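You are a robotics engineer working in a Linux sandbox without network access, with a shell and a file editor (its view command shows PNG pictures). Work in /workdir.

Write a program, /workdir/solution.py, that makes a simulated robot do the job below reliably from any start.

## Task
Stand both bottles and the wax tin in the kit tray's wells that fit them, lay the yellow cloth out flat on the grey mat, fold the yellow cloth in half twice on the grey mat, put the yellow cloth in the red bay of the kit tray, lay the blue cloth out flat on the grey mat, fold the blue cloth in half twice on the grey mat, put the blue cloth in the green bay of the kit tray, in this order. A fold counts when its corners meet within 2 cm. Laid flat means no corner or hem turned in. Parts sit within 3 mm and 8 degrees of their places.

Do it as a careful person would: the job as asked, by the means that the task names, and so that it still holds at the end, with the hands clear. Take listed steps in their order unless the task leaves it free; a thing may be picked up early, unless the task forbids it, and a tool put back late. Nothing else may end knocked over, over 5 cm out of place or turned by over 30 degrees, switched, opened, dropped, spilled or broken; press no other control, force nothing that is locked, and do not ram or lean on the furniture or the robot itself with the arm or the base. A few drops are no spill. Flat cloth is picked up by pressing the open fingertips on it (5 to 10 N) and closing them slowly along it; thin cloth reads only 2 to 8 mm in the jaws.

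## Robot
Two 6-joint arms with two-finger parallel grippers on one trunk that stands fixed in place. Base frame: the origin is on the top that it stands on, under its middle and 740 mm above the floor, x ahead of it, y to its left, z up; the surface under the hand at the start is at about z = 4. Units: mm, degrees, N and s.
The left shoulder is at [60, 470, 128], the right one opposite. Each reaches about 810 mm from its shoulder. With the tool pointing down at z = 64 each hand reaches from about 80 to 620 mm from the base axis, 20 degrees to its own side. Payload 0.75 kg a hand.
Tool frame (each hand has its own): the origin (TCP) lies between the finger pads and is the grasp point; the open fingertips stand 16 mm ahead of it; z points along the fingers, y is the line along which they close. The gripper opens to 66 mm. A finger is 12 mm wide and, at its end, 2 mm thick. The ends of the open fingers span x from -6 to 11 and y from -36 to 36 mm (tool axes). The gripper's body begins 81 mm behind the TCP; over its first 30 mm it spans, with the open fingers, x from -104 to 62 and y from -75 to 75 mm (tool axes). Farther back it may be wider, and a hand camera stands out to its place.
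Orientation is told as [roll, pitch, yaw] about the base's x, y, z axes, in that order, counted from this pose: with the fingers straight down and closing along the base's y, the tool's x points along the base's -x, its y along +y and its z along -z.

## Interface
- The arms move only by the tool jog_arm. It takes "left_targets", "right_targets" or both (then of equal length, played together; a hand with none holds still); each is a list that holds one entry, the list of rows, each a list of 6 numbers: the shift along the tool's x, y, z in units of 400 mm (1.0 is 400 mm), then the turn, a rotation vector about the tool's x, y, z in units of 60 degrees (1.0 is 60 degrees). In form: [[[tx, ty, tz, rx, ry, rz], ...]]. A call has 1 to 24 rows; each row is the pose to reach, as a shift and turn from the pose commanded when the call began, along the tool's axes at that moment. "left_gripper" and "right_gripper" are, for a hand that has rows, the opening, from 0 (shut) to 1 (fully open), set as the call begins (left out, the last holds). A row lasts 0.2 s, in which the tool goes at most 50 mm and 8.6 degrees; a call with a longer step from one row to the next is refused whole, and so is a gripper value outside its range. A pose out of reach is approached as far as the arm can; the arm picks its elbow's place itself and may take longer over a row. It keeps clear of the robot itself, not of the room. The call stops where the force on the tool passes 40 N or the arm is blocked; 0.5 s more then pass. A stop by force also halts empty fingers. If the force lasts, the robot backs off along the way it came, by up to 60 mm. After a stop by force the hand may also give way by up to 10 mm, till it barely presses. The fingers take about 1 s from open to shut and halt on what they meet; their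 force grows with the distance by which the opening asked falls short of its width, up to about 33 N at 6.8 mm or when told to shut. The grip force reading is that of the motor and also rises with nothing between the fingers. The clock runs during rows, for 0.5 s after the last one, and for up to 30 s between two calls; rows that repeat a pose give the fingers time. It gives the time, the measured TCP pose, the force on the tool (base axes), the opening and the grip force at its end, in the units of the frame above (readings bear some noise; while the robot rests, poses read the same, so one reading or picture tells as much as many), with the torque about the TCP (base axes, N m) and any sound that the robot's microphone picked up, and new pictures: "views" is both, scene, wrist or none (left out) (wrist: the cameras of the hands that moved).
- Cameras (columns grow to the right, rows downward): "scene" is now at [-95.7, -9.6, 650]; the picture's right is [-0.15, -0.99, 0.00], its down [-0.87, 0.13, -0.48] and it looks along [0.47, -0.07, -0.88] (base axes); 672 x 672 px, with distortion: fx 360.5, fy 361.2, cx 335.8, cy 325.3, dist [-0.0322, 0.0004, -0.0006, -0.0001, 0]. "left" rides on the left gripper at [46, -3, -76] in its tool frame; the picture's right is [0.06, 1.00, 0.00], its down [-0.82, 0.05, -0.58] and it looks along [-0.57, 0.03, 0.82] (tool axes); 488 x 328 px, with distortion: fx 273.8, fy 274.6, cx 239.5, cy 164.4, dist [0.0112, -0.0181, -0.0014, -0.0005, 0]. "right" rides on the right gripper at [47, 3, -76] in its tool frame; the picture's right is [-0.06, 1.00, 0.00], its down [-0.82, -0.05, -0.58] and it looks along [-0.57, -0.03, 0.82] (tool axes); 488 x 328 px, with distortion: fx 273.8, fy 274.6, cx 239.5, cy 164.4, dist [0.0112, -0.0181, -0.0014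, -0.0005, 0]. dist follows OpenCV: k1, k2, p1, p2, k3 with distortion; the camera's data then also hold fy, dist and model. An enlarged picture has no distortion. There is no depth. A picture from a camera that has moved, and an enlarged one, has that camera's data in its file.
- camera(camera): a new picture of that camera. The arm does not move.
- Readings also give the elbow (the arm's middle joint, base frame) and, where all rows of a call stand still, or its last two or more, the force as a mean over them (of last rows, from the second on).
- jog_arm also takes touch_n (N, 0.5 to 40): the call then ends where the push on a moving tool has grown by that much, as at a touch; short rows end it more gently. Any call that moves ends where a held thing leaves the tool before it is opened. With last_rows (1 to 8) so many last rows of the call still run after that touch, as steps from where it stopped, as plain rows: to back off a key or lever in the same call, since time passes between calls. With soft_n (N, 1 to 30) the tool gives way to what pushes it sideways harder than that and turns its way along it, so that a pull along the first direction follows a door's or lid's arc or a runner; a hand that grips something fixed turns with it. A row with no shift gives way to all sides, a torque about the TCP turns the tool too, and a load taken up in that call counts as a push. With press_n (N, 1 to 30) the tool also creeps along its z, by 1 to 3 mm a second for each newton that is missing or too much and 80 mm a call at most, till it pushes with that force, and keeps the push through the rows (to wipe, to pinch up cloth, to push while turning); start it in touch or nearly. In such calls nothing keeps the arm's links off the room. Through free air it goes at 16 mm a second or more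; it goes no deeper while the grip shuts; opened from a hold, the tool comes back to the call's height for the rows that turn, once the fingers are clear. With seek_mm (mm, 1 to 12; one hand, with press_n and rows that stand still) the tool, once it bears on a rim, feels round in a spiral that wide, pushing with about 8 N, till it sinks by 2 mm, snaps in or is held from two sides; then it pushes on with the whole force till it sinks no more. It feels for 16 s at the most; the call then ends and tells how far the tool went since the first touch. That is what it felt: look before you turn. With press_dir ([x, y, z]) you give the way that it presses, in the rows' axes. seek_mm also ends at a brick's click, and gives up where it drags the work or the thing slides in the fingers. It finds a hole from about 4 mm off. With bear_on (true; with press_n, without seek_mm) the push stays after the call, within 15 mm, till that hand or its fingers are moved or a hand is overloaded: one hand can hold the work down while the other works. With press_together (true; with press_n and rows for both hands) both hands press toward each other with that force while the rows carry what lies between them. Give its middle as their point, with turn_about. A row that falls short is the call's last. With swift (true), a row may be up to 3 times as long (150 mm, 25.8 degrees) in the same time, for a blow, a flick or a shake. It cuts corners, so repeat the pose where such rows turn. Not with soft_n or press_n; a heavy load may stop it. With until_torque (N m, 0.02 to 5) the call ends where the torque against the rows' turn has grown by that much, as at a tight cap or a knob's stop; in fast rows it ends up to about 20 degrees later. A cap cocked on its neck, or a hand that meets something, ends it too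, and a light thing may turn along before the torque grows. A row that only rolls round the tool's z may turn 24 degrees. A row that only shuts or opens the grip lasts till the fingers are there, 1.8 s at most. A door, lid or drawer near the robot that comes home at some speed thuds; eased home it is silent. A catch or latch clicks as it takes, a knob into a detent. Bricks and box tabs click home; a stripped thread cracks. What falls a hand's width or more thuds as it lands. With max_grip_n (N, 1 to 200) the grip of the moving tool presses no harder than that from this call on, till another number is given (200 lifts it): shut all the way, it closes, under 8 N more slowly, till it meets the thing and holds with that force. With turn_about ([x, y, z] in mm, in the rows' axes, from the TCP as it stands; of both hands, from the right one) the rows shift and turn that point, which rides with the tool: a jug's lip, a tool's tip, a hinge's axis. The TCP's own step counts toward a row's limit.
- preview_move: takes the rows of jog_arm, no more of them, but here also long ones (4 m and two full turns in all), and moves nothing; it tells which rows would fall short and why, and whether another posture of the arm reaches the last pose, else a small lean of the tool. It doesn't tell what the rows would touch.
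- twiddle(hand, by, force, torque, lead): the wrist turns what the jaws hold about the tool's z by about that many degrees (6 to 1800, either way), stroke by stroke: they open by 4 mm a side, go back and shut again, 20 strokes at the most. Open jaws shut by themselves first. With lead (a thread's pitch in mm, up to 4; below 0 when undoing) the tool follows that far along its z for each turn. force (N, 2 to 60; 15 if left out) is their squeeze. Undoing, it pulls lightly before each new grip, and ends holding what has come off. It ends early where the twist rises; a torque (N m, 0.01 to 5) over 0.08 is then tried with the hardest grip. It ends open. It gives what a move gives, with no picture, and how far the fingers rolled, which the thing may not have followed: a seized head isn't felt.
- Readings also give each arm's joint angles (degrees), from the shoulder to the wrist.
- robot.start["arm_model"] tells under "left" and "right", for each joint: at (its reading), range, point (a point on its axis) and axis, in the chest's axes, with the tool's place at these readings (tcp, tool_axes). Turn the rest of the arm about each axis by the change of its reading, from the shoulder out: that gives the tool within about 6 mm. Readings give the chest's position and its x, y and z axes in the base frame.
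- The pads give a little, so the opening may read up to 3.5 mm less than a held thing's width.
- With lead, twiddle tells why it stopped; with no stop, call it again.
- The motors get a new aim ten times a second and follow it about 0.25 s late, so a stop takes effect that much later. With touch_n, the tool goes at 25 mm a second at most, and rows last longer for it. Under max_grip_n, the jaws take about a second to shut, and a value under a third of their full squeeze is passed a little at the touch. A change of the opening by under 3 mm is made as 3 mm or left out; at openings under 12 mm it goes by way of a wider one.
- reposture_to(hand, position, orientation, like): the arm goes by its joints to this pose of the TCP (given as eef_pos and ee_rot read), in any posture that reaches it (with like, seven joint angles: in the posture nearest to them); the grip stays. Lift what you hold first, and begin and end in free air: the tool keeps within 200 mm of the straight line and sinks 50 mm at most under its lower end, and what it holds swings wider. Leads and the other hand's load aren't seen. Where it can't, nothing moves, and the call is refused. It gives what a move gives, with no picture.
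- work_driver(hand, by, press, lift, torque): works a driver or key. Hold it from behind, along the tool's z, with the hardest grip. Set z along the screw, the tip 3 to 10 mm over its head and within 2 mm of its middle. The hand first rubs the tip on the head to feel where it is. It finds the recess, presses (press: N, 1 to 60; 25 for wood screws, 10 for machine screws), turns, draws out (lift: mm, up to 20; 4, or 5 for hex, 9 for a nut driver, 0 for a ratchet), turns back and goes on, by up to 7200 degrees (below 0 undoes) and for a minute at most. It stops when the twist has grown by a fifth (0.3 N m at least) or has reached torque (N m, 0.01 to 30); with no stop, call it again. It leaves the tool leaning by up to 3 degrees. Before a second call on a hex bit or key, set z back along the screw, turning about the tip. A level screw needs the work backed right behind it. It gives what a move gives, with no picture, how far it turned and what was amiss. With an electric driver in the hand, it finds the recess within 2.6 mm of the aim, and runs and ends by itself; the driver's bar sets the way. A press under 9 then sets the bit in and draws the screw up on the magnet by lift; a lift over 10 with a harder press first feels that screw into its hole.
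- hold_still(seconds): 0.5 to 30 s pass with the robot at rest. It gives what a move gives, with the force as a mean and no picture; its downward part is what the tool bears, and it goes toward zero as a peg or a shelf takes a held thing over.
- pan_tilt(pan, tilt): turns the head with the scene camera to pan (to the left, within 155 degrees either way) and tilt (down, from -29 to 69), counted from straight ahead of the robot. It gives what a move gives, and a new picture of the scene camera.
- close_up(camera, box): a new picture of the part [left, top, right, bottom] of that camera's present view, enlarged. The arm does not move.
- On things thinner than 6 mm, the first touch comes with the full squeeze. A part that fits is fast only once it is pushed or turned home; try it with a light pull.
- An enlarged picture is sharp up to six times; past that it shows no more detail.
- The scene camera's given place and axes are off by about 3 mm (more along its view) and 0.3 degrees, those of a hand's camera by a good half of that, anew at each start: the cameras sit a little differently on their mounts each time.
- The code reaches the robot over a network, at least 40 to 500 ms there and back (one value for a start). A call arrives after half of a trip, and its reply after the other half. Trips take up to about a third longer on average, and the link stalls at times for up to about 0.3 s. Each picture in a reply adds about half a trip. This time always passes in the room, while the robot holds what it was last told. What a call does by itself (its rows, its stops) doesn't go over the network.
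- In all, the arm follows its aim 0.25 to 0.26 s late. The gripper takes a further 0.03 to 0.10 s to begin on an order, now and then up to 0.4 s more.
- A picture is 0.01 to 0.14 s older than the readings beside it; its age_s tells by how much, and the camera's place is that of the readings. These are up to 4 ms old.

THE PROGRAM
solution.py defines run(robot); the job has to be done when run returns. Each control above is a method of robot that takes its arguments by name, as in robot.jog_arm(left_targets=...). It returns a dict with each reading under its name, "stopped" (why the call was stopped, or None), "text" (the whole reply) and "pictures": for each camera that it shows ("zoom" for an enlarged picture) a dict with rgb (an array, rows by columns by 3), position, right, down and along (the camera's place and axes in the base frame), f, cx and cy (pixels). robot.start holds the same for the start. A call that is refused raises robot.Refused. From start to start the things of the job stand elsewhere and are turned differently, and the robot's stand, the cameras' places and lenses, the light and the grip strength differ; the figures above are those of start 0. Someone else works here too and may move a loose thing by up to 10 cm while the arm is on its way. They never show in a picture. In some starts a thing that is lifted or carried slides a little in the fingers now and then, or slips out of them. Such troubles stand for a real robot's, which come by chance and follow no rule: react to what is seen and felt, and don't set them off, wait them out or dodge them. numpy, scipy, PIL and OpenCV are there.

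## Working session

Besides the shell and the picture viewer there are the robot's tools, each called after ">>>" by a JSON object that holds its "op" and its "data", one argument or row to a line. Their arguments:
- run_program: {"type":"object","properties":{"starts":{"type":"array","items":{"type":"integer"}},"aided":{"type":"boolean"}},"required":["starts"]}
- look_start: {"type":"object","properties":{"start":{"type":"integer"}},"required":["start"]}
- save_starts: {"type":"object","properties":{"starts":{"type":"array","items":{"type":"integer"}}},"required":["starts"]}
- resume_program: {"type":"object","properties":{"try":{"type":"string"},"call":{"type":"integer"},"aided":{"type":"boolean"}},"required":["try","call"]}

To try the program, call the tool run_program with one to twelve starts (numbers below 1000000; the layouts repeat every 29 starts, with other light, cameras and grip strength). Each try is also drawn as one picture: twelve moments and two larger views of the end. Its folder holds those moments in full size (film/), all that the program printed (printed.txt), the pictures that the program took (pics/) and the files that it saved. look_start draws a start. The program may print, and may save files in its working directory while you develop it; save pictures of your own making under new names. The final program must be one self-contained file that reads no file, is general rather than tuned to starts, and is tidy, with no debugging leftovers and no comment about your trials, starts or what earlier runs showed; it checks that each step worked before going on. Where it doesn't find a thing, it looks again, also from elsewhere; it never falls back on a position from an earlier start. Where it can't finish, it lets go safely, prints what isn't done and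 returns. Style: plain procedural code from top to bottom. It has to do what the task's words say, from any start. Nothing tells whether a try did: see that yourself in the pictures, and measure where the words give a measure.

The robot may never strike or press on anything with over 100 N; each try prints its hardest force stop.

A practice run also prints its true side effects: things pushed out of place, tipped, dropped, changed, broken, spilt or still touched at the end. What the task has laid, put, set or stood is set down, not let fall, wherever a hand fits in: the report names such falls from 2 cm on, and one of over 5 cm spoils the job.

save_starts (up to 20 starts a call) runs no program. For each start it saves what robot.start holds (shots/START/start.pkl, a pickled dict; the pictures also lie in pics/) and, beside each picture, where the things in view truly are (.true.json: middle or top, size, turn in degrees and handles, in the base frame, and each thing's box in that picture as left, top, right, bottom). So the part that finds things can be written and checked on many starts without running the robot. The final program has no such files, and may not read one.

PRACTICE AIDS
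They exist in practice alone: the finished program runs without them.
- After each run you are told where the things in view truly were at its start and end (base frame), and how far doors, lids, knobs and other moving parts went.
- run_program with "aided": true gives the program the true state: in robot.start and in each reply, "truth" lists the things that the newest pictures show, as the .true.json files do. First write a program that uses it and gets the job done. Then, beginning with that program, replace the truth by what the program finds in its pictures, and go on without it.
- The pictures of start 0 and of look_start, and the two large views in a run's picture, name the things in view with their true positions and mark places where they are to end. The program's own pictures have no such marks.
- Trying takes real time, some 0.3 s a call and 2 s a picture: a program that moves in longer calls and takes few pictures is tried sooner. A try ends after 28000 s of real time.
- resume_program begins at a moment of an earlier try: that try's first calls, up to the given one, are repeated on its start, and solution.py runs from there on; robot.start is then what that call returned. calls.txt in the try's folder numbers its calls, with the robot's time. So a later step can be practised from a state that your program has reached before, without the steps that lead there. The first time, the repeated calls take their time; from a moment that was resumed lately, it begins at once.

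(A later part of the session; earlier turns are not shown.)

```bash
cd /workdir; cat src/p4_cloth.py src/p5_hold.py
```

```text
# ---------------------------------------------------------------- seeing cloth

CLOTH_SIZE = {"yellow": 253.0, "blue": 253.0}


def region_mask(camera, corners):
    """The pixels that show the inside of a polygon."""
    border = np.vstack([np.linspace(a, b, 12) for a, b in zip(corners, np.roll(corners, -1, 0))])
    mask = np.zeros(camera["rgb"].shape[:2], np.uint8)
    return cv2.fillPoly(mask, [project(camera, border).round().astype(np.int32)], 1) > 0


def free_table():
    """The table to the left of the tray."""
    near, far = placed([[-TRAY_SIZE[0] / 2, TRAY_SIZE[1] / 2 + 4], [TRAY_SIZE[0] / 2, TRAY_SIZE[1] / 2 + 4]], state["tray"])
    return np.insert([[10, near[1]], near, far, [745, far[1]], [745, 560], [10, 560]], 2, 0, 1)


def cloth_mask(camera, colour, region):
    _, hue, saturation, value = balanced(camera)
    if colour == "yellow":
        mask = (hue > 34) & (hue < 85) & (saturation > 0.24) & (value > 0.15)
    else:
        mask = (hue > 195) & (hue < 240) & (saturation > 0.22) & (value > 0.12)
    return biggest(opened(mask & region_mask(camera, region), 3))


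def cloth_shape(camera, colour, z, region):
    """The cloth's outline at height z (anticlockwise, a point each mm), its area and its tips; None if unseen."""
    mask = cloth_mask(camera, colour, region)
    if mask.sum() < 300:
        return None
    contour = max(cv2.findContours(mask.astype(np.uint8), cv2.RETR_EXTERNAL, cv2.CHAIN_APPROX_NONE)[0], key=len)
    ring = on_plane(camera, gaussian_filter1d(contour[:, 0].astype(float), 1.2, axis=0, mode="wrap"), z)[:, :2]
    area = cv2.contourArea(ring.astype(np.float32), True)
    ring = ring[::1 if area > 0 else -1]
    ring = np.vstack([ring, ring[:1]])
    walked = np.r_[0, np.cumsum(np.linalg.norm(np.diff(ring, axis=0), axis=1))]
    outline = np.stack([np.interp(np.arange(walked[-1]), walked, ring[:, k]) for k in (0, 1)], 1)
    light = cv2.GaussianBlur(camera["rgb"].astype(np.float32).mean(2), (0, 0), 1.5)
    shape = {"outline": outline, "area": abs(area), "middle": on_plane(camera, np.argwhere(mask)[::7, ::-1], z).mean(0)[:2]}
    shape["tips"] = find_tips(outline, lambda points: sample(light, project(camera, np.insert(points, 2, z, -1))))
    return shape


def fit_line(points):
    """A point on the best line through the points, its way from the first to the last, and the scatter."""
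    middle = points.mean(0)
    _, spread, axes = np.linalg.svd(points - middle, full_matrices=False)
    return middle, axes[0] * np.sign(axes[0] @ (points[-1] - points[0])), spread[1] / np.sqrt(len(points))


def cross(a, b):
    return a[..., 0] * b[..., 1] - a[..., 1] * b[..., 0]


def crossing(first, second):
    return first[0] + first[1] * cross(second[0] - first[0], second[1]) / (cross(first[1], second[1]) + 1e-9)


def find_tips(outline, light_at):
    """The pointed places of an outline. Each is rated by how much it looks like a corner of one flat layer."""
    ahead, behind = np.roll(outline, -16, 0) - outline, np.roll(outline, 16, 0) - outline
    angles = np.degrees(np.arctan2(cross(ahead, behind), (ahead * behind).sum(1))) % 360
    tips = []
    for index in np.flatnonzero((angles == minimum_filter1d(angles, 25, mode="wrap")) & (angles < 140)):
        sides = [fit_line(outline.take(index + way * np.arange(5, 28), 0, mode="wrap")) for way in (1, -1)]
        place, angle = outline[index], (heading(sides[1][1]) - heading(sides[0][1])) % 360
        blunt = distance(crossing(*sides), place)
        spokes = toward(heading(sides[0][1]) + angle * np.linspace(0.18, 0.82, 9)).T
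        light = light_at(place + np.arange(9, 34, 2)[:, None, None] * spokes)
        uneven = np.std(light) / np.mean(light)
        flaws = [(angle - 90) / 16, max(blunt - 1.2, 0) / 1.6, (sides[0][2] + sides[1][2]) / 1.2, uneven / 0.05]
        tips.append({"place": place, "index": index, "angle": angle, "sides": [side[1] for side in sides], "flaws": flaws,
                     "inward": toward(heading(sides[0][1]) + angle / 2), "clean": 1 / (1 + np.sum(np.square(flaws)) / 2)})
    return tips


def quadrilateral(outline):
    """The corners (near left, near right, far right, far left) where the outline's four main sides cross."""
    corners = cv2.boxPoints(cv2.minAreaRect(outline.astype(np.float32))).astype(float)
    corners = corners[np.argsort([(heading(corner - corners.mean(0)) - 90) % 360 for corner in corners])]
    for band in (30, 12, 5):
        lines = []
        for a, b in zip(corners, np.roll(corners, -1, 0)):
            along, off = (outline - a) @ unit(b - a) / distance(a, b), cross(unit(b - a), outline - a)
            near = np.flatnonzero((np.abs(along - 0.5) < 0.38) & (np.abs(off) < band))
            lines.append(fit_line(outline[near[np.argsort(along[near])]]) if len(near) > 20 else (a, unit(b - a)))
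        corners = np.array([crossing(lines[k - 1], lines[k]) for k in range(4)])
    return corners


def squared_up(shape):
    """Add to a shape its quadrilateral, the sides' lengths, and how far the outline strays from corners and sides."""
    corners, outline = quadrilateral(shape["outline"]), shape["outline"]
    ends = list(zip(corners, np.roll(corners, -1, 0)))
    off = np.min([cross(unit(b - a), outline - a) for a, b in ends], 0)
    from_corners = np.linalg.norm(outline[:, None] - corners, axis=2)
    return dict(shape, corners=corners, sides=np.array([distance(a, b) for a, b in ends]), missing=from_corners.min(0),
                ragged=np.abs(off[from_corners.min(1) > 25]).max(initial=0))


def see_cloth(colour, lift=1.5):
    """The shape of a cloth that lies on the table, from an enlarged picture."""
    park(*HANDS)
    for _ in range(3):
        rough = cloth_shape(scene_picture(), colour, MAT_TOP, free_table())
        if rough:
            camera = scene_zoom(np.insert(rough["outline"], 2, MAT_TOP, 1))
            shape = cloth_shape(camera, colour, surface(rough["middle"]) + lift, free_table())
            if shape and shape["area"] > 0.1 * CLOTH_SIZE[colour] ** 2:
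                report(colour, squared_up(shape))
                return squared_up(shape)
    raise GiveUp(f"the {colour} cloth was not found")


# ---------------------------------------------------------------- holding cloth

HAND_BOXES = np.array([[[-20, -36, -45], [15, 36, 16]], [[-35, -62, -81], [30, 62, -45]], [[25, -24, -81], [66, 24, -58]],
                       [[-45, -75, -135], [68, 75, -81]], [[-122, -28, -150], [-45, 28, -81]],
                       [[-50, -50, -240], [50, 50, -135]]], float)
HAND_POINTS = np.vstack([np.stack(np.meshgrid(*np.linspace(*box, 4).T), -1).reshape(-1, 3) for box in HAND_BOXES])
OPTION = {}


def clearance(poses):
    """Room between the two grippers."""
    room = []
    for a, b in ((poses["left"], poses["right"]), (poses["right"], poses["left"])):
        points = ((HAND_POINTS @ axes_of(a).T + a[:3] - b[:3]) @ axes_of(b))[:, None]
        outside = np.maximum(np.maximum(HAND_BOXES[:, 0] - points, points - HAND_BOXES[:, 1]), 0)
        room.append(np.linalg.norm(outside, axis=2).min())
    return min(room)


def surface(place):
    """Height of the top under a place: the mat or the table."""
    mat = state["mat"]
    local = turn_z(-mat[2])[:2, :2] @ (np.asarray(place)[:2] - mat[:2])
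    return MAT_TOP if np.abs(local).max() < MAT_SIZE / 2 else 0.0


def tip_pose(point, yaw, lean=(0.0, 0.0)):
    """The pose whose fingertips are at point."""
    p = pose(point, point[2], yaw, lean)
    return shifted(p, -TIP * axes_of(p)[:, 2])


def tip_of(p):
    return p[:3] + TIP * axes_of(p)[:, 2]


def holding_pose(hand, point, yaw, tilt=(0.0, 0.0), least=(0.0, 0.0)):
    """Fingertips at point and leaning by least and by what the reach leaves of tilt, or away from the shoulder."""
    out = outward(hand, point)
    ways = [(lean, share) for lean in range(0, 76, 3) for share in (1, 0.85, 0.7, 0.5, 0.25, 0)[:6 if np.any(tilt) else 1]]
    for lean, share in sorted(ways, key=lambda way: way[0] - 30 * way[1]):
        p = tip_pose(point, np.clip(yaw, out - 150, out + 150), lean * toward(out) + share * np.array(tilt) + least)
        if reachable(hand, p, 14) and (HAND_POINTS[64:] @ axes_of(p)[2]).min() + p[2] > 14:
            return p
    raise Setback("out of reach")


def holding_poses(points, yaws, tilts=None, least=0):
    """Poses for both hands, leaning apart by least, or as far as they need."""
    middle = np.mean(list(points.values()), 0)
    for apart in range(least, 45, 4):
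        poses = {hand: holding_pose(hand, point, yaws[hand], tilts[hand] if tilts else (0, 0), apart * unit((middle - point)[:2]))
                 for hand, point in points.items()}
        if clearance(poses) > 16:
            return poses
    raise Setback("no room for both hands")


def pinch_pose(hand, place, yaw, least=0):
    """Both fingertips level on the top at place, or None if that is out of reach."""
    out = outward(hand, place)
    yaw = out + wrap(yaw - out)
    way = toward(yaw) * np.sign(toward(yaw) @ toward(out))
    for lean in range(least, 41, 4):
        slant = np.sin(np.radians(lean))
        p = tip_pose(np.r_[place[:2] + 12 * slant * way, surface(place) + 6 * slant], yaw, lean * way)
        if reachable(hand, p, 14) and reachable(hand, shifted(p, [0, 0, 70]), 4):
            return p
    return None


def press(hands, rows, gaps=None, force=5, **options):
    stay(hands, rows, gaps, press_n=force, **options)


def descend(poses, heights, **options):
    """Come down over the poses by way of these heights, making up for the joints' lag on each leg."""
    for height in heights:
        for hand in poses:
            resync(hand)
        move({hand: shifted(p, [0, 0, height]) for hand, p in poses.items()}, pace=max(8, height * 1.5), **(options if height == heights[-1] else {}))


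def jaw_line(p, inward):
    """The level direction along which the jaws close, counted the way that inward points."""
    line = unit(axes_of(p)[:2, 1])
    return line * np.sign(line @ inward)


def holds(hands):
    return all(gap(hand) > 0.55 for hand in hands)


def touch_down(poses, heights, force):
    """Come down on the poses until the fingertips press with that force. An arm is the stiffer the nearer its hand is."""
    descend(poses, heights)
    for hand in poses:
        resync(hand)
    move({hand: shifted(p, [0, 0, -distance(p, state["arm"][hand]["shoulder"]) ** 2 / 55000]) for hand, p in poses.items()}, pace=7)
    for rows in (3, 2):
        press(poses, rows, force=force)


def pinch(poses, widths, inwards, force=7, sweep=1.0):
    """Press the open fingertips on the cloth; the inner one pins it while the outer one sweeps its edge up.

    A hand that feels nothing bites deeper, leaning more on the finger that slid. Returns by how much it bit deeper.
    """
    inwards = {hand: jaw_line(p, inwards[hand]) for hand, p in poses.items()}
    deeper, tilts, empty = dict.fromkeys(poses, 0), dict.fromkeys(poses, 1.2 * sweep), list(poses)
    travel(raised(poses, 70), widths)
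    for more in (0, 4, 10):
        wider = {hand: min(widths[hand] + more, FULL_GAP) for hand in empty}
        if more:
            rise(empty, 30)
            stay(empty, 2, wider)
        touch_down({hand: shifted(poses[hand], np.r_[sweep * more / 2 * inwards[hand], 0, 0, tilts[hand] * inwards[hand]])
                    for hand in empty}, (32, 14), force)
        before = {hand: where(hand) for hand in empty}
        follow({hand: [shifted(before[hand], np.r_[sweep * (wider[hand] / 2 + 3) * inwards[hand], -2] * share) for share in (0.7, 1, 1)]
                for hand in empty}, dict.fromkeys(empty, 0), press_n=force)
        stay(empty, 2, dict.fromkeys(empty, 0))
        print("   PINCH", more, [(hand[0], gap(hand), round((where(hand) - before[hand])[:2] @ inwards[hand])) for hand in empty])
        deeper.update(dict.fromkeys(empty, more))
        empty = [hand for hand in empty if not holds([hand])]
        if not empty:
            return deeper
        for hand in empty:
            tilts[hand] += np.sign((where(hand) - before[hand])[:2] @ inwards[hand]) * (1.2 if more else 2)
    raise Setback("the cloth was not caught")


def carry(*steps, **options):
    """Move the hands that hold cloth through steps, each of which holds a pose for each hand."""
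    stopped = move({hand: [step[hand] for step in steps] for hand in steps[0]}, **options)
    if stopped or not all(gap(hand) > 0.15 for hand in steps[0]):
        raise Setback(stopped or "the cloth slipped out")


def raised(poses, by):
    return {hand: shifted(p, [0, 0, by]) for hand, p in poses.items()}


def rise(hands, by=80):
    move({hand: shifted(state["aim"][hand], [0, 0, by]) for hand in hands}, pace=20)


def let_go():
    """Lower what the hands still hold, open them and draw them up."""
    for hand in HANDS:
        resync(hand)
    for hand in HANDS:
        point, p = tip_of(where(hand)), where(hand)
        if holds([hand]) and gap(hand) < 14 and point[2] > 45:
            move({hand: shifted(p, [0, 0, 40 - point[2]])}, pace=25)
    stay(HANDS, 3, dict.fromkeys(HANDS, 30))
    move({hand: at_height(state["aim"][hand], max(state["aim"][hand][2], 140)) for hand in HANDS}, pace=25)


def glide(poses, by):
    """Shift the hands from the poses at a steady height. A soft joint that turns back lets the hand sag at first."""
    for share, sag in ((1 / 3, 5.5), (2 / 3, 2), (1, 0)):
        for hand in poses:
            resync(hand)
        move({hand: shifted(p, np.r_[share * by[hand], sag * np.clip(0.2 - unit(by[hand]) @ toward(outward(hand, p)), 0, 1)])
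              for hand, p in poses.items()}, pace=8)


def set_down(poses, inwards, stroke, width=13):
    """Bring the held edges down to their poses, open the jaws to width and slide them off outwards."""
    descend(poses, (8, 0))
    stay(poses, 2, dict.fromkeys(poses, width))
    glide(poses, {hand: -(stroke + 8) * jaw_line(p, inwards[hand]) for hand, p in poses.items()})
    rise(poses, 70)


def flat_pinch(hand, place, line):
    """The handiest pose with both fingertips on the top at place and the jaws along line."""
    ways = [p for p in (pinch_pose(hand, place, heading(line) + turn) for turn in (90, -90)) if p is not None]
    if not ways:
        raise Setback("out of reach")
    return min(ways, key=lambda p: abs(p[3] - outward(hand, place)))


def iron(tip, hand, start):
    """Stroke a corner flat from so far inside it, just over the cloth, while the other hand holds the cloth down."""
    other, inward = HANDS[hand == "left"], tip["inward"]
    stroking, holding = flat_pinch(hand, tip["place"] + start * inward, inward), flat_pinch(other, tip["place"] + 280 * inward, inward)
    if travel(raised({hand: stroking, other: holding}, 45), dict.fromkeys(HANDS, 0)):
        raise Setback("the way was blocked")
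    touch_down({other: holding}, (20,), 3)
    press([other], 3, force=12, bear_on=True)
    stroking = raised({hand: stroking}, OPTION["iron"])
    descend(stroking, (20, 7, 0))
    z = where(hand)[2] - stroking[hand][2]
    glide(stroking, {hand: -(start - 3) * inward})
    print("   STROKE", round(z, 1), round(where(hand)[2] - stroking[hand][2], 1), round((tip_of(where(hand))[:2] - tip["place"]) @ inward))
    press([hand], 4, force=3)
    resync(other)
    rise(HANDS, 70)


def slide(shape, by):
    """Press a closed fingertip of each hand on the flat cloth and draw it along."""
    ahead = shape["corners"].mean(0) + [85 * by[0] / np.abs(by).sum(), 0]
    places = {hand: ahead + [0, 100 * SIDE[hand]] for hand in HANDS}
    poses = {hand: flat_pinch(hand, places[hand], [0, 1]) for hand in HANDS}
    travel(raised(poses, 60), dict.fromkeys(poses, 0))
    touch_down(poses, (20,), 3)
    move({hand: shifted(state["aim"][hand], by + 4 * unit(by)) for hand in poses}, pace=8, press_n=3)
    rise(poses, 60)


def pull_taut():
    """Draw the hands apart until the cloth between them is taut. Returns how far apart the fingertips then are."""
    for hand in ("left", "right", "left"):
        before = where(hand)
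        apart = axes_of(state["aim"][hand]).T @ [0, SIDE[hand], 0]
        stay([hand], 14, press_n=2, press_dir=apart.round(4).tolist())
        if distance(before, where(hand)) < 25:
            break
    return distance(*[tip_of(where(hand)) for hand in HANDS])
```

```bash
cd /workdir; cat src/p6_spread.py src/p7_fold.py
```

```text
# ---------------------------------------------------------------- spreading a cloth

def bite_of(tip):
    """How far inside and outside a tip the two fingers come down."""
    return tip.get("bite") or (34.0, 9.0)


def corner_pinches(hand, tip):
    """The ways in which a hand can pinch a tip of the cloth, as (cost, pose), best first."""
    bite = bite_of(tip)
    place = tip["place"] + tip["inward"] * (bite[0] - bite[1]) / 2
    ways = []
    for skew in (0, 25, -25, 50, -50):
        for yaw in heading(tip["inward"]) + skew + np.array([90, -90]):
            for least in (0, 8, 16, 24):
                p = pinch_pose(hand, place, yaw, least)
                if p is not None and off_tray(place + np.outer([-1, 1], toward(yaw + 90)) * sum(bite) / 2).min() > 14:
                    ways.append((abs(skew) / 25 + np.linalg.norm(p[4:]) / 30 + abs(p[3] - outward(hand, place)) / 200, p))
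    return sorted(ways, key=lambda way: way[0])


def landing_yaw(hand, p, inward, turn, way):
    """The yaw that lays a corner, pinched at p, with its other face up, once the cloth is turned and faces way along x."""
    facing_way = turn + wrap(heading([way, 0]) - heading(jaw_line(p, inward)) - turn)
    return p[3] + facing_way + 45 * way * SIDE[hand]


def pair_pinch(tips, middle):
    """The cost, the poses at which the hands pinch their tips together, and the yaws at which they lay them; or None."""
    across = tips["left"]["place"] - tips["right"]["place"]
    turn, way = wrap(90 - heading(across)), np.sign(cross(middle - tips["right"]["place"], across))
    ways = {hand: [] for hand in HANDS}
    for hand in HANDS:
        for cost, p in corner_pinches(hand, tips[hand]):
            yaw = landing_yaw(hand, p, tips[hand]["inward"], turn, way)
            twist = abs(yaw - outward(hand, state["mat"][:2] + [0, 110 * SIDE[hand]]))
            if twist < 135:
                ways[hand].append((cost + twist / 400, p, yaw))
    for left, right in sorted(((a, b) for a in ways["left"] for b in ways["right"]), key=lambda pair: pair[0][0] ** 2 + pair[1][0] ** 2)[:300]:
        poses = {"left": left[1], "right": right[1]}
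        closed = {hand: shifted(p, 18 * jaw_line(p, tips[hand]["inward"])) for hand, p in poses.items()}
        if clearance(closed) > 10 and clearance(poses) > 10:
            return {"cost": left[0] + right[0], "tips": tips, "turn": turn, "way": way,
                    "poses": poses, "yaws": {"left": left[2], "right": right[2]}}
    return None


def pair_merit(a, b, size, round_trip):
    """How likely two tips are neighbouring corners: clean ones, with one straight hem between them."""
    walk = abs(wrap(a["index"] - b["index"], round_trip))
    return (np.hypot(a["clean"], 0.2) * np.hypot(b["clean"], 0.2) * (distance(a["place"], b["place"]) / walk) ** 3
            * np.interp(walk / size, [0.5, 0.95, 1.04, 1.12], [0.2, 1, 1, 0.03]))


def stretched(plan, middle, z, span, share=1.0):
    """The hands' poses with the cloth between them, when they have made that share of the turn which lines it up."""
    half = span / 2 * toward(90 - (1 - share) * plan["turn"])
    return holding_poses({hand: np.r_[middle + SIDE[hand] * half, z] for hand in HANDS},
                         {hand: p[3] + share * (plan["yaws"][hand] - p[3]) for hand, p in plan["poses"].items()})


def lifting_steps(plan, size):
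    """The steps from a pinch of two tips to where the cloth hangs free over the mat."""
    ends = [tip["place"] + bite_of(tip)[0] * jaw_line(plan["poses"][hand], tip["inward"]) for hand, tip in plan["tips"].items()]
    between, over = np.mean(ends, 0), np.array([np.clip(state["mat"][0], 300, 360), state["mat"][1]])
    return [stretched(plan, between + share * (over - between), z, distance(*ends) - 12, share)
            for share, z in ((0, 90), (0.25, 190), (0.5, size + 10), (0.75, size + 30), (1, size + 30))]


def best_pair(shape, tips, size):
    """The best way to take two tips together, with its merit; or None."""
    pairs = [(pair_merit(a, b, size, len(shape["outline"])), a, b) for a in tips for b in tips
             if a["place"][1] - b["place"][1] > -0.25 * distance(a["place"], b["place"]) and distance(a["place"], b["place"]) > 100]
    best = None
    for merit, a, b in sorted(pairs, key=lambda pair: -pair[0])[:10]:
        if best and best["merit"] > merit:
            break
        plan = pair_pinch({"left": a, "right": b}, shape["middle"])
        if plan and (not best or merit / (1 + plan["cost"] / 4) > best["merit"]):
            try:
                best = dict(plan, merit=merit / (1 + plan["cost"] / 4), lift=lifting_steps(plan, size))
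            except Setback:
                continue
    return best


def corner_tips(shape):
    """The corners of a shape's quadrilateral as tips."""
    corners, tips = shape["corners"], []
    for k, corner in enumerate(corners):
        sides = [unit(corners[k - 3] - corner), unit(corners[k - 1] - corner)]
        tips.append({"place": corner, "sides": sides, "inward": unit(sum(sides)), "clean": 1 / (1 + (shape["missing"][k] / 20) ** 2),
                     "index": np.linalg.norm(shape["outline"] - corner, axis=1).argmin()})
    return tips


def trail(hand, p, inward, stroke, size):
    """Lift the cloth that a hand has pinched at p so that it falls open, and draw it out across the mat. Returns where the hand let go."""
    mat = state["mat"]
    tail, head = (np.array([215, -110]), np.array([370, 190])) if hand == "left" else (np.array([220, 170]), mat[:2] + [70, -120])
    yaw = outward(hand, head) + wrap(p[3] + heading(head - tail) - heading(jaw_line(p, inward)) - outward(hand, head))
    yaw = np.clip(yaw, outward(hand, head) - 130, outward(hand, head) + 130)
    long = 1.36 * size
    carry({hand: shifted(p, [0, 0, 60])}, {hand: holding_pose(hand, [*(0.8 * p[:2] + 0.2 * tail), long], (p[3] + yaw) / 2)},
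          {hand: holding_pose(hand, [*tail, long + 20], yaw)}, pace=30, rest=3)
    tilt = 25 * unit(tail - head)
    carry(*[{hand: holding_pose(hand, [*(tail + share * (head - tail)), z], yaw, share * tilt)}
            for share, z in ((0.2, long - 70), (0.75, 70), (1, 30))], pace=25)
    set_down({hand: holding_pose(hand, [*head, surface(head) + 8], yaw, tilt)}, {hand: unit(tail - head)}, stroke)
    return head + 20 * unit(head - tail)


def best_single(tips):
    """The hand, the tip and the pose for taking one of the tips."""
    options = [(tip["clean"] / (1 + cost / 4), hand, tip, p) for tip in tips for hand in HANDS for cost, p in corner_pinches(hand, tip)[:1]]
    if not options:
        raise GiveUp("the cloth is out of reach")
    return max(options, key=lambda option: option[0])[1:]


def draw_out(shape, size):
    """Trail the cloth by its best tip."""
    hand, tip, p = best_single(shape["tips"])
    pinch({hand: p}, {hand: sum(bite_of(tip))}, {hand: tip["inward"]})
    return [(trail(hand, p, tip["inward"], bite_of(tip)[0], size), tip["clean"])]


def shake_out(shape, size):
    """Trail a doubled cloth by a pleat of its top layer, so that the layers part."""
    hand, tip, p = best_single([dict(tip, bite=(72.0, -28.0)) for tip in shape["tips"]])
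    pinch({hand: p}, {hand: sum(bite_of(tip))}, {hand: tip["inward"]}, 4, 0)
    trail(hand, p, tip["inward"], 20, size)
    return []


def pinch_pair(plan):
    return pinch(plan["poses"], {hand: sum(bite_of(plan["tips"][hand])) for hand in HANDS}, {hand: plan["tips"][hand]["inward"] for hand in HANDS})


def lay_middle():
    """The place on the mat at which both hands reach a flat cloth best."""
    mat = state["mat"]
    return mat[:2] + np.clip([370, -25] - mat[:2], -12, 12)


def stretch_and_lay(plan, size):
    """Lift the cloth by two tips, stretch it between the hands and draw it down on the mat, over the mat's edge."""
    pinch_pair(plan)
    carry(*plan["lift"], pace=30)
    taut = pull_taut() - 4
    span, middle, way = min(taut, size - 20), lay_middle(), plan["way"]
    inset = np.clip((size - span) / 2, 15, 30)
    start = np.array([max(state["mat"][0] - way * (MAT_SIZE / 2 + 55), 135 if span > 170 else 220), middle[1]])
    end = middle + [way * (size / 2 - inset - 10), 0]
    print("   SPAN", round(taut), "way", way, [gap(hand) for hand in HANDS])
    carry(stretched(plan, start - [way * 15, 0], size + 30, span), pace=25, rest=3)
    places = {hand: end + [0, SIDE[hand] * span / 2] for hand in HANDS}
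    inwards = {hand: unit([-way, -SIDE[hand]]) for hand in HANDS}
    downs = holding_poses({hand: np.r_[places[hand], MAT_TOP + 8] for hand in HANDS}, plan["yaws"],
                          {hand: 25 * inwards[hand] for hand in HANDS})
    carry(*[stretched(plan, start + [way * far, 0], size - drop, span) for far, drop in ((0, 10), (50, 45), (110, 95))],
          stretched(plan, end - [way * 70, 0], 65, span), raised(downs, 16), pace=20)
    set_down(downs, inwards, 1.4 * inset)
    return [(places[hand] - 25 * inwards[hand], plan["tips"][hand]["clean"] * (1 if size - 80 < taut < size - 20 else 0.4)) for hand in HANDS]


def on_mat(points, margin=0.0):
    mat = state["mat"]
    return np.abs((np.asarray(points) - mat[:2]) @ turn_z(mat[2])[:2, :2]).max() < MAT_SIZE / 2 - margin


def nearly_flat(shape, size):
    return np.abs(shape["sides"] / size - 1).max() < 0.08 and shape["area"] > 0.88 * size ** 2


def lies_flat(shape, size):
    """An upturned near corner seems to fall shorter than a far one, as the camera sees it aslant."""
    return np.abs(shape["sides"] / size - 1).max() < 0.04 and shape["ragged"] < 11 and np.all(shape["missing"] < [14, 17, 10, 10])


def spread(colour, doubled=False):
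    """Lay a cloth out flat on the mat. Returns its shape."""
    size, known, ironed, area, stalled = CLOTH_SIZE[colour], [], 0, 0.0, 0
    for turn in range(24):
        shape = see_cloth(colour)
        stalled = stalled + 1 if shape["area"] < min(0.68 * size ** 2, area + 0.05 * size ** 2) else 0
        area = shape["area"]
        try:
            if nearly_flat(shape, size) and abs(heading(shape["corners"][0] - shape["corners"][1]) - 90) < 20:
                middle = shape["corners"].mean(0)
                rough = [k for k, corner in enumerate(shape["corners"]) if ironed < 2 and shape["missing"][k] > (10 if ironed else 7)
                         or not ironed and any(distance(corner, place) < 45 for place, _ in known)]
                if not on_mat(shape["corners"], 2) or distance(middle, lay_middle()) > 32:
                    slide(shape, lay_middle() - middle)
                    continue
                if rough:
                    ironed += 1
                    for k in rough:
                        iron(corner_tips(shape)[k], "left" if k in (0, 3) else "right", np.clip(2 * shape["missing"][k] + 22, 48, 85))
                    continue
                if lies_flat(shape, size):
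                    return shape
            ironed = 0
            if stalled > 1 or doubled and turn == 0 and area < 0.6 * size ** 2:
                known, area, stalled = shake_out(shape, size), 0.0, 0
                continue
            for tip in shape["tips"]:
                tip["clean"] = max([tip["clean"]] + [0.6 * clean for place, clean in known if distance(place, tip["place"]) < 30])
            pair = best_pair(shape, shape["tips"], size)
            print("   PAIR", pair and ([t["place"].round().tolist() for t in pair["tips"].values()], round(pair["merit"], 3)))
            known = stretch_and_lay(pair, size) if pair and pair["merit"] > (0.04 if turn else 0.1) else draw_out(shape, size)
        except (Setback, state["robot"].Refused) as trouble:
            print("   SETBACK", trouble)
            let_go()
            known = []
    raise GiveUp(f"the {colour} cloth would not lie flat")


# ---------------------------------------------------------------- folding and stowing a cloth

def edge_at(shape, place, inward):
    """Where the outline crosses the line through place along inward."""
    offset = shape["outline"] - place
    near = (np.abs(cross(inward, offset)) < 6) & (np.abs(offset @ inward) < 30)
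    return place + inward * np.median(offset[near] @ inward) if near.any() else place


def scoop(hand, edge, inward, depth, yaw=None):
    """Take all layers of an edge. Returns the hand's pose, and the place of the cloth that it pins."""
    place = edge + inward * (depth - 8) / 2
    p = flat_pinch(hand, place, inward) if yaw is None else pinch_pose(hand, place, yaw)
    deeper = pinch({hand: shifted(p, np.r_[0, 0, 0, 0, 2.5 * inward])}, {hand: depth + 8}, {hand: inward}, 12)[hand]
    return p, edge + (depth + deeper) * inward


def span_along(shape, place, way):
    """How far the cloth reaches from place along way, backward and forward."""
    offset = shape["outline"] - place
    along = offset[np.abs(cross(way, offset)) < 6] @ way
    if not len(along):
        raise Setback("the cloth is not where it was")
    return np.array([np.median(along[along < along.min() + 10]), np.median(along[along > along.max() - 10])])


def drape(grips, depths, lean, back, end, drag, width):
    """Lift the cloth by the crest that the hands hold, so that its halves hang together, and draw it down to end, edges trailing back."""
    places = {hand: tip_of(p)[:2] for hand, p in grips.items()}
    middle, deep = np.mean(list(places.values()), 0), np.mean(list(depths.values()))
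    hang = 125 - deep

    def held(centre, z, tilt=0.0, laid=0.0):
        lower = {hand: (depths[hand] - deep) * np.r_[laid * back, laid - 1] for hand in HANDS}
        return holding_poses({hand: np.r_[centre + places[hand] - middle, MAT_TOP + z] + lower[hand] for hand in HANDS},
                             {hand: p[3] for hand, p in grips.items()}, dict.fromkeys(HANDS, tilt * back), lean)

    start = end + (hang + drag) * back
    carry(held(middle, 70), pace=15)
    for hand in HANDS:
        resync(hand)
    carry(held(middle, hang + 45), held(start + 8 * back, hang + 45), pace=15, rest=2, views="wrist")
    held_state()
    for hand in HANDS:
        resync(hand)
    stroke = min(max(depths.values()), 28)
    downs = {hand: shifted(p, stroke * back) for hand, p in held(end - stroke * back, 9, 25, 1).items()}
    carry(held(start, hang + 16), held(end + (hang + 8) * back, hang - 16), held(end + 0.64 * hang * back, 0.6 * hang, 8, 0.3),
          held(end + 32 * back, 34, 18, 0.7), raised(downs, 12), pace=15)
    set_down(downs, dict.fromkeys(HANDS, back), stroke, width)


def leaning_pinch(hand, place, yaw, lean):
    """The pose that leans so, with the lowest point of the fingertips on the mat at place."""
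    slant = np.sin(np.radians(np.linalg.norm(lean)))
    return facing(hand, tip_pose(np.r_[place + 12 * slant * unit(lean), MAT_TOP + 6 * slant], yaw, lean))


def fold_flat(shape):
    """Fold the flat cloth about its middle line along x, with the fold to the right."""
    near_left, near_right, far_right, far_left = shape["corners"]
    along, back = unit(far_left + far_right - near_left - near_right), unit(near_left + far_left - near_right - far_right)
    poses = {"left": pinch_pose("left", edge_at(shape, (near_left + near_right) / 2, along) + 14 * along, heading(-along)),
             "right": pinch_pose("right", edge_at(shape, (far_left + far_right) / 2, -along) - 14 * along, heading(along))}
    if any(p is None for p in poses.values()):
        raise Setback("out of reach")
    pinch(poses, dict.fromkeys(HANDS, 44), dict.fromkeys(HANDS, back), 10, 0)
    drape(poses, dict.fromkeys(HANDS, 20), 0, back, np.array([np.clip(340, state["mat"][0] - 25, state["mat"][0] + 25), -80]), 80, 13)


def fold_again(shape, colour):
    """Fold the folded cloth about its middle line along y, with the fold toward the robot.

    The right hand lifts the closed side and draws it away. That raises a ridge of both layers, which the left hand takes at the open side.
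    """
    near_left, near_right, far_right, far_left = shape["corners"]
    back = unit(far_right - near_right)
    across = toward(heading(back) + 90)
    spine = edge_at(shape, (near_right + far_right) / 2, across)
    spine = spine + span_along(shape, spine + 25 * across, back).mean() * back
    length = np.ptp(span_along(shape, spine + 92 * across, back))
    leans = {"left": -32 * across, "right": 32 * across}
    right = leaning_pinch("right", spine + 7 * across, heading(-across), leans["right"])
    pinch({"right": right}, {"right": 40}, {"right": back}, 10, 0)
    right = shifted(right, [0, 0, 22])
    carry({"right": right}, pace=10)
    for again in (True, True, True, True, False):
        settle({"right": right}, 2.5, 1)
        seen = cloth_shape(scene_zoom(np.insert(shape["outline"], 2, MAT_TOP, 1)), colour, MAT_TOP + 3, free_table())
        ends = span_along(seen or shape, tip_of(where("right"))[:2] + 79 * across, back)
        lacking = OPTION["surplus"] - (length - np.ptp(ends))
        tent_note(ends, length)
        if not again or (lacking < 5 and abs(ends.mean()) < 3):
            break
        right = shifted(right, np.clip(ends.mean(), -12, 12) * back - np.clip(0.8 * lacking, 0, 25) * across)
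        carry({"right": right}, pace=6)
    right = where("right")
    left = leaning_pinch("left", tip_of(right)[:2] + 96 * across + ends.mean() * back, heading(-across), leans["left"])
    left = shifted(left, [0, 0, OPTION["hover"]])
    travel(raised({"left": left}, 70), {"left": FULL_GAP})
    descend({"left": left}, (40, 18, 6, 0))
    print("   HOVER", (tip_of(where("left")) - tip_of(left)).round(1))
    stay(["left"], 6, {"left": 0})
    print("   RIDGE", gap("left"), (tip_of(where("left")) - tip_of(left)).round(1))
    tent_state(shape)
    if not holds(["left"]):
        raise Setback("the ridge was not caught")
    depths = {"left": (length - np.ptp(ends)) / 2 + 16 - OPTION["hover"], "right": 18}
    drape({"left": left, "right": right}, depths, 32, back, np.array([300, (tip_of(left) + tip_of(right))[1] / 2]), OPTION["drag"], 17)


def stow(shape, felt):
    """Take the folded cloth by its spine, turn it to the tray and draw it into its bay."""
    left, right, _, _ = shape["corners"]
    inward, tray, middle = toward(heading(left - right) - 90), state["tray"], shape["corners"].mean(0)
    p, held = scoop("right", edge_at(shape, (left + right) / 2, inward), inward, OPTION["bite"], heading(inward) - 90)
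    back = toward(tray[2] + 90)
    turn, arm = wrap(heading(back) - heading(inward)), distance(middle, held) + 10
    carry(*[{"right": holding_pose("right", np.r_[middle - (arm + 20 * share) * toward(heading(inward) + share * turn), MAT_TOP + 14], p[3] + share * turn)}
            for share in (0, 0.25, 0.5, 0.75, 1)], pace=12)
    tent_state(shape)
    end = placed(BAYS[felt], tray) - back * (arm - 8)
    yaw = p[3] + turn
    carry({"right": holding_pose("right", np.r_[middle - (arm + 45) * back, 50], yaw)}, {"right": holding_pose("right", np.r_[end + 180 * back, 72], yaw)}, pace=20)
    resync("right")
    down = facing("right", tip_pose(np.r_[end, TRAY_FLOOR + 12], yaw, -10 * back))
    carry({"right": holding_pose("right", np.r_[end + 60 * back, 66], yaw)}, raised({"right": down}, 20), pace=15)
    set_down({"right": down}, {"right": back}, 24, 26)


def see_stowed(colour, felt):
    """The shape of a cloth in or over its bay, or None."""
    park(*HANDS)
    locate_tray()
    bay = np.r_[placed(BAYS[felt], state["tray"]), state["tray"][2]]
    region = square_of(bay, np.array(BAY_SIZE) + 50, TRAY_TOP)
    shape = cloth_shape(scene_zoom(region), colour, TRAY_FLOOR + 6, region)
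    return shape and squared_up(shape)


def take_back(shape, size):
    """Take a cloth out of its bay by a pleat, and trail it across the mat."""
    line = toward(state["tray"][2] + 90)
    p = shifted(flat_pinch("right", shape["middle"], line), [0, 0, TRAY_FLOOR + 4])
    pinch({"right": p}, {"right": 44}, {"right": line}, 4, 0)
    trail("right", p, line, 20, size)
```

```bash
cd /workdir; cat dev/e20.py dev/common.py dev/log1.py; cat dev/keys.py | head -40; cat dev/resume.py | head -80; cat dev/build.sh
```

```text
def stowed_note(colour,felt,shape):
    b=placed(BAYS[felt],state['tray']); t=truth(colour+' cloth')
    print('   STOWED',t['lies_open'],(np.array(t['corners'])[:,:2]+state['shift'][:2]-b).round().astype(int).tolist(),t['top_z'],shape and (shape['area']/253**2,shape['sides'].round(),shape['missing'].round()))
def note(tag,colour):
    c=own(colour)[state['order']]; d=lambda i,j,n=3:round(float(np.linalg.norm((c[i]-c[j])[:n])))
    far=[max(d(i,j,n) for i in range(4) for j in range(i)) for n in (2,3)]
    print('   OWN',tag,c.round().astype(int).tolist(),'t=%d'%state['reply']['time'],{'flat':'','one':[d(0,1,2),d(2,3,2)]}.get(tag,far))
    return max(d(0,1,2),d(2,3,2)) if tag=='one' else far[0]
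def tent_note(ends,length):
    c=own(state['colour'])[state['order']]; h=tip_of(where('right'))
    print('   TENT',h.round().tolist(),'S %.0f off %.1f'%(length-np.ptp(ends),ends.mean()),(c[:,:2]-h[:2]).round().astype(int).tolist())
def tent_state(shape):
    m=shape['corners'].mean(0); scene_zoom(np.array([[m[0]+a,m[1]+b,z] for a in (-135,135) for b in (-100,100) for z in (0,50)]))
    c=own(state['colour'])[state['order']]; h=tip_of(where('left'))
    if h[2]<60: print('   GRIP',(c[:,:2]-h[:2]).round().astype(int).tolist(),[round(distance(p,h)) for p in c],[round(distance(p,tip_of(where('right')))) for p in c])
    else: note('turned',state['colour'])
def attempt(colour,felt,doubled):
    shape=spread(colour,doubled)
    c=own(colour); state['order']=[int(np.argmin([distance(p,q) for p in c])) for q in shape['corners']]; note('flat',colour)
    print('   FOLD1'); fold_flat(shape)
    shape=see_cloth(colour,3)
    if note('one',colour)>40: raise Setback('bad fold')
    print('   FOLD2'); fold_again(shape,colour)
    shape=see_cloth(colour,5)
    if note('two',colour)>70: raise Setback('bad fold')
    print('   STOW'); locate_tray(); stow(shape,felt); shape=see_stowed(colour,felt); stowed_note(colour,felt,shape); note('bay',colour)
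    return shape
def run(robot):
    setup(robot); k=which(robot); n=0; shape=None
    for colour,felt,back in (('yellow',RED,0),('blue',GREEN,0),('blue',GREEN,1),('blue',GREEN,1)):
        state['colour']=colour; doubled=False
        while True:
            if state['reply']['time']>820: return
            OPTION.update(iron=(4.5,6.5)[(k//2+n)%2],drag=(70,40)[(k//6+n)%2],hover=(7,12)[(k+n)%2],surplus=(24,34)[(k//3+n//2)%2],bite=(40,30)[k//4%2]); n+=1
            print('   CASE',k,colour,' '.join(f'{a}={b}' for a,b in OPTION.items()))
            try:
                if back and shape: print('   TAKEBACK'); back=0; take_back(shape,253.)
                locate_tray(); shape=attempt(colour,felt,doubled); break
            except (Setback,robot.Refused) as e:
                print('   SETBACK',e); let_go(); doubled=True
            except GiveUp as e:
                print('   GIVEUP',e); let_go(); return
def setup(robot):
    if robot.start['time']>0:
        key=min(RESUME,key=lambda k:abs(k[0]-robot.start['time'])+abs(k[1]-robot.start['left_eef_pos'][0]))
        state.update(RESUME[key],robot=robot,reply=robot.start); state['resumed']={k:state[k] for k in('mount','scene')}
        for h in HANDS: resync(h)
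        print('   RESUMED',state['case'],key,robot.start['time']); return
    wake(robot); park(*HANDS); survey()
    for h in HANDS[::-1]: calibrate_hand(h)
    state['shift']=np.r_[state['mat'][:2]-truth('grey mat')['top'][:2],0]
def which(robot):
    key=[round(v,1) for v in robot.start['left_eef_pos']]
    return KEYS.index(key) if key in KEYS else 0
def own(colour): return np.array(truth(colour+' cloth')['own_corners'])+state['shift']
def corner_looks(colour,shape):
    c=own(colour); o=shape['outline']; n=len(o); out=[]
    for i in range(4):
        j=int(np.argmin([distance(p,shape['corners'][i]) for p in c])); eye=state['scene']['position']; q=(eye+(c[j]-eye)*(5.5-eye[2])/(c[j,2]-eye[2]))[:2]
        k=np.linalg.norm(o-q,axis=1).argmin()
        a=min(np.degrees(np.arccos(np.clip(unit(o[(m+9)%n]-o[m%n])@unit(o[(m-9)%n]-o[m%n]),-1,1))) for m in range(k-3,k+4)); d=distance(o[k],q); z=c[j,2]-surface(c[j])
        out.append(('X' if (a>138 or d>=5) and z<9 else 'U' if (a>125 or d>=5) and z>=9 else 'm' if a>118 else 'o',round(a),round(d),round(z),j))
    return out
def gaps_of(colour):
    c=own(colour); return sorted(round(float(np.linalg.norm(c[i]-c[j]))) for i in range(4) for j in range(i))
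def report(colour,shape):
    t=truth(colour+' cloth')
    if not t: print('   SEEN',colour,'area %.2f'%(shape['area']/CLOTH_SIZE[colour]**2),shape['sides'].round(),shape['missing'].round(),round(shape['ragged'])); return
    print('   SEEN',colour,'area %.2f'%(shape['area']/CLOTH_SIZE[colour]**2),shape['sides'].round(),shape['missing'].round(),'rag %.0f'%shape['ragged'],'|',t['lies_open'],'top',t['top_z'],
          ' '.join('%s%d/%d/%d'%c[:4] for c in corner_looks(colour,shape)) if t['lies_open']>0.85 else 'D%s z%s'%(gaps_of(colour),own(colour)[:,2]))
def held_state():
    c=own(state['colour'])
    print('   HOLD',[(h[0],gap(h),(c[np.argmin(np.linalg.norm(c-tip_of(where(h)),axis=1))]-tip_of(where(h))).round().tolist()) for h in HANDS if where(h)[2]<200],c[:,2])
KEYS=[[347.8, 53.5, 211.3], [346.4, 64.4, 211.3], [343.7, 75.5, 211.2], [347.6, 57.9, 211.0], [344.8, 71.9, 211.5], [341.5, 86.9, 211.5], [338.0, 98.7, 211.7], [350.3, 39.3, 210.7], [276.6, 81.3, 274.7], [344.7, 72.7, 211.5], [349.5, 44.7, 211.5], [343.6, 76.1, 235.1], [343.2, 80.1, 211.8], [339.6, 95.1, 257.7], [342.3, 85.5, 211.0], [342.8, 78.4, 211.7], [338.8, 99.3, 254.4], [338.4, 96.8, 212.0], [288.9, 5.4, 211.2], [339.9, 93.2, 211.7], [340.8, 89.8, 211.7], [335.4, 108.7, 212.0], [350.1, 43.6, 211.3], [281.3, 61.4, 266.7], [288.4, 0.8, 211.1], [341.8, 86.4, 212.1], [341.4, 87.4, 211.6], [287.6, 15.2, 211.0], [346.5, 64.1, 211.3], [347.7, 55.8, 210.9], [341.3, 89.1, 211.9], [343.9, 74.8, 211.1], [346.3, 67.0, 211.9], [342.3, 82.0, 211.4], [341.7, 85.6, 211.9], [336.4, 105.7, 254.9], [352.1, 27.9, 211.0], [336.5, 104.1, 251.3], [346.5, 65.1, 211.6], [339.0, 95.9, 211.9]]
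RESUME={}
#!/bin/bash
# build.sh [experiment]  -> solution.py with harness
cd /workdir
if [ -n "$1" ]; then cat $(ls src/p*.py | grep -v p9_) "$@" dev/harness.py > solution.py; else cat src/p*.py dev/harness.py > solution.py; fi
python3 -m py_compile solution.py && rm -rf __pycache__; date
python3 dev/check.py
```

```bash
cd /workdir; cat dev/src_021/p7_fold.py; ls dev runs 2>/dev/null | head -120; ls
```

```text
# ---------------------------------------------------------------- folding and stowing a cloth

def swing(start, end, share):
    """The point on a fold's arc."""
    along, up = (1 - np.cos(np.pi * share)) / 2, np.sin(np.pi * share)
    return np.r_[start + along * (end - start), MAT_TOP + 0.42 * distance(start, end) * up]


def edge_at(shape, place, inward):
    """Where the outline crosses the line through place along inward."""
    offset = shape["outline"] - place
    near = (np.abs(cross(inward, offset)) < 6) & (np.abs(offset @ inward) < 30)
    return place + inward * np.median(offset[near] @ inward) if near.any() else place


def fold_over(starts, ends, pinches, yaws, inwards, tilt, z, stroke):
    """Swing the held edges from starts to ends, tip the fingers back so that the edges lie forward, and let go."""
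    def poses_at(share, points):
        turns = {hand: share * (yaws[hand] - p[3]) for hand, p in pinches.items()}
        return holding_poses(points, {hand: p[3] + turns[hand] for hand, p in pinches.items()},
                             {hand: turn_z(turns[hand])[:2, :2] @ p[4:] + tilt * np.clip(2 * share - 0.5, 0, 1) * inwards[hand]
                              for hand, p in pinches.items()})

    arc = [poses_at(share, {hand: swing(starts[hand], ends[hand], share) for hand in pinches})
           for share in (0.12, 0.25, 0.37, 0.5, 0.63, 0.75)]
    downs = poses_at(1, {hand: np.r_[ends[hand], z] for hand in pinches})
    carry(*arc, raised(downs, 18), pace=15, views="wrist")
    held_state()
    set_down(downs, inwards, stroke)


def fold_across(shape):
    """Lay the far corners on the near ones, with both hands."""
    corners = corner_tips(shape)
    depth = OPTION["depth"]
    tips = {"left": dict(corners[3], bite=(depth, 9)), "right": dict(corners[2], bite=(depth, 9))}
    goals = {"left": corners[0], "right": corners[1]}
    plan = pair_pinch(tips, shape["middle"])
    if plan is None:
        raise Setback("the far corners are out of reach")
    deeper = pinch_pair(plan)
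    starts, ends = ({hand: side[hand]["place"] + (depth + deeper[hand]) * side[hand]["inward"] for hand in HANDS} for side in (tips, goals))
    fold_over(starts, ends, plan["poses"], plan["yaws"], {hand: goals[hand]["inward"] for hand in HANDS}, OPTION["fold"], MAT_TOP + 11, depth)


def scoop(edge, inward, depth, yaw=None):
    """Take all layers of an edge with the right hand. Returns its pose, and the place of the cloth that it pins."""
    place = edge + inward * (depth - 8) / 2
    p = flat_pinch("right", place, inward) if yaw is None else pinch_pose("right", place, yaw)
    deeper = pinch({"right": p}, {"right": depth + 8}, {"right": inward})["right"]
    return p, edge + (depth + deeper) * inward


def fold_along(shape):
    """Lay one end of the folded cloth on its other end."""
    near_left, near_right, far_right, far_left = shape["corners"]
    share = OPTION["share"]
    start, end = near_right + share * (far_right - near_right), near_left + share * (far_left - near_left)
    if OPTION["tilt"]:
        start, end = end, start
    way = unit(end - start)
    p, held = scoop(edge_at(shape, start, way), way, 28)
    depth = (held - start) @ way
    fold_over({"right": held}, {"right": end - depth * way}, {"right": p}, {"right": p[3]}, {"right": -way}, OPTION["tilt"],
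              MAT_TOP + (14 if OPTION["tilt"] else 12), depth)


def stow(shape, felt):
    """Take the folded cloth by its spine and draw it into its bay."""
    near_left, near_right, far_right, far_left = shape["corners"]
    a, b = (far_left, near_left) if OPTION["tilt"] else (near_right, far_right)
    inward, tray = toward(heading(b - a) + 90), state["tray"]
    p, held = scoop(edge_at(shape, (a + b) / 2, inward), inward, 34, heading(inward) - 90)
    back = toward(tray[2] + 90)
    end = placed(BAYS[felt], tray) - back * ((shape["corners"].mean(0) - held) @ inward + 8)
    yaw = heading(back) - 90
    if OPTION["tilt"]:
        hung = shape["corners"].mean(0)
        route = [(np.r_[held + 15 * inward, 60], p[3]), (np.r_[hung, 135], p[3]), (np.r_[end + 250 * back, 135], yaw), (np.r_[end + 180 * back, 75], yaw)]
    else:
        route = [(np.r_[held - 10 * inward, 50], p[3]), (np.r_[end + 180 * back, 72], yaw)]
    carry(*[{"right": holding_pose("right", *step)} for step in route], pace=20)
    scene_zoom(np.insert([end + 300 * back, end - 50 * back], 2, 0, 1))
    resync("right")
    down = facing("right", tip_pose(np.r_[end, TRAY_FLOOR + 12], yaw, -10 * back))
    carry({"right": holding_pose("right", np.r_[end + 60 * back, 66], yaw)}, raised({"right": down}, 20), pace=15)
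    set_down({"right": down}, {"right": back}, 12)
dev:
a.py
bl.py
build.sh
cal.pkl
check.py
common.py
e1.py
e10.py
e11.py
e12.py
e13.py
e14.py
e15.py
e16.py
e17.py
e18.py
e19.py
e2.py
e20.py
e3.py
e4.py
e5.py
e6.py
e7.py
e8.py
e9.py
ears.py
ed.py
edge.py
f.py
f1.py
f2.py
fe.py
fr.py
fs.py
g.sh
geo.py
gl.py
hang.py
harness.py
it.py
keys.py
kin0.py
lays.py
lib0.py
load.py
log1.py
m.py
mont.py
pairs.py
pairs2.py
pin.py
plot.py
pr.py
q.py
replay.py
resume.py
rs.py
s.py
seq.sh
seq2.py
sh.py
shapes.pkl
sim.py
sp.py
sq.py
src_013
src_018
src_020
src_021
src_022
src_023
src_023b
src_024
src_025
st.py
t1.py
t10.py
t11.py
t12.py
t13.py
t14.py
t15.py
t16.py
t17.py
t18.py
t19.py
t2.py
t3.py
t4.py
t5.py
t6.py
t7.py
t8.py
t9.py
tips.py
tr.py
tr12.py
tr12b.py
tr2.py
v12.py
v12b.py
v12c.py
w.py
wr.py
z.py
zz.py

runs:
002_start1
004_start0
005_start0
006_start0
007_start1
007_start2
007_start3
007_start4
007_start6
007_start7
dev
pics
runs
shots
solution.py
src
start0
view
```

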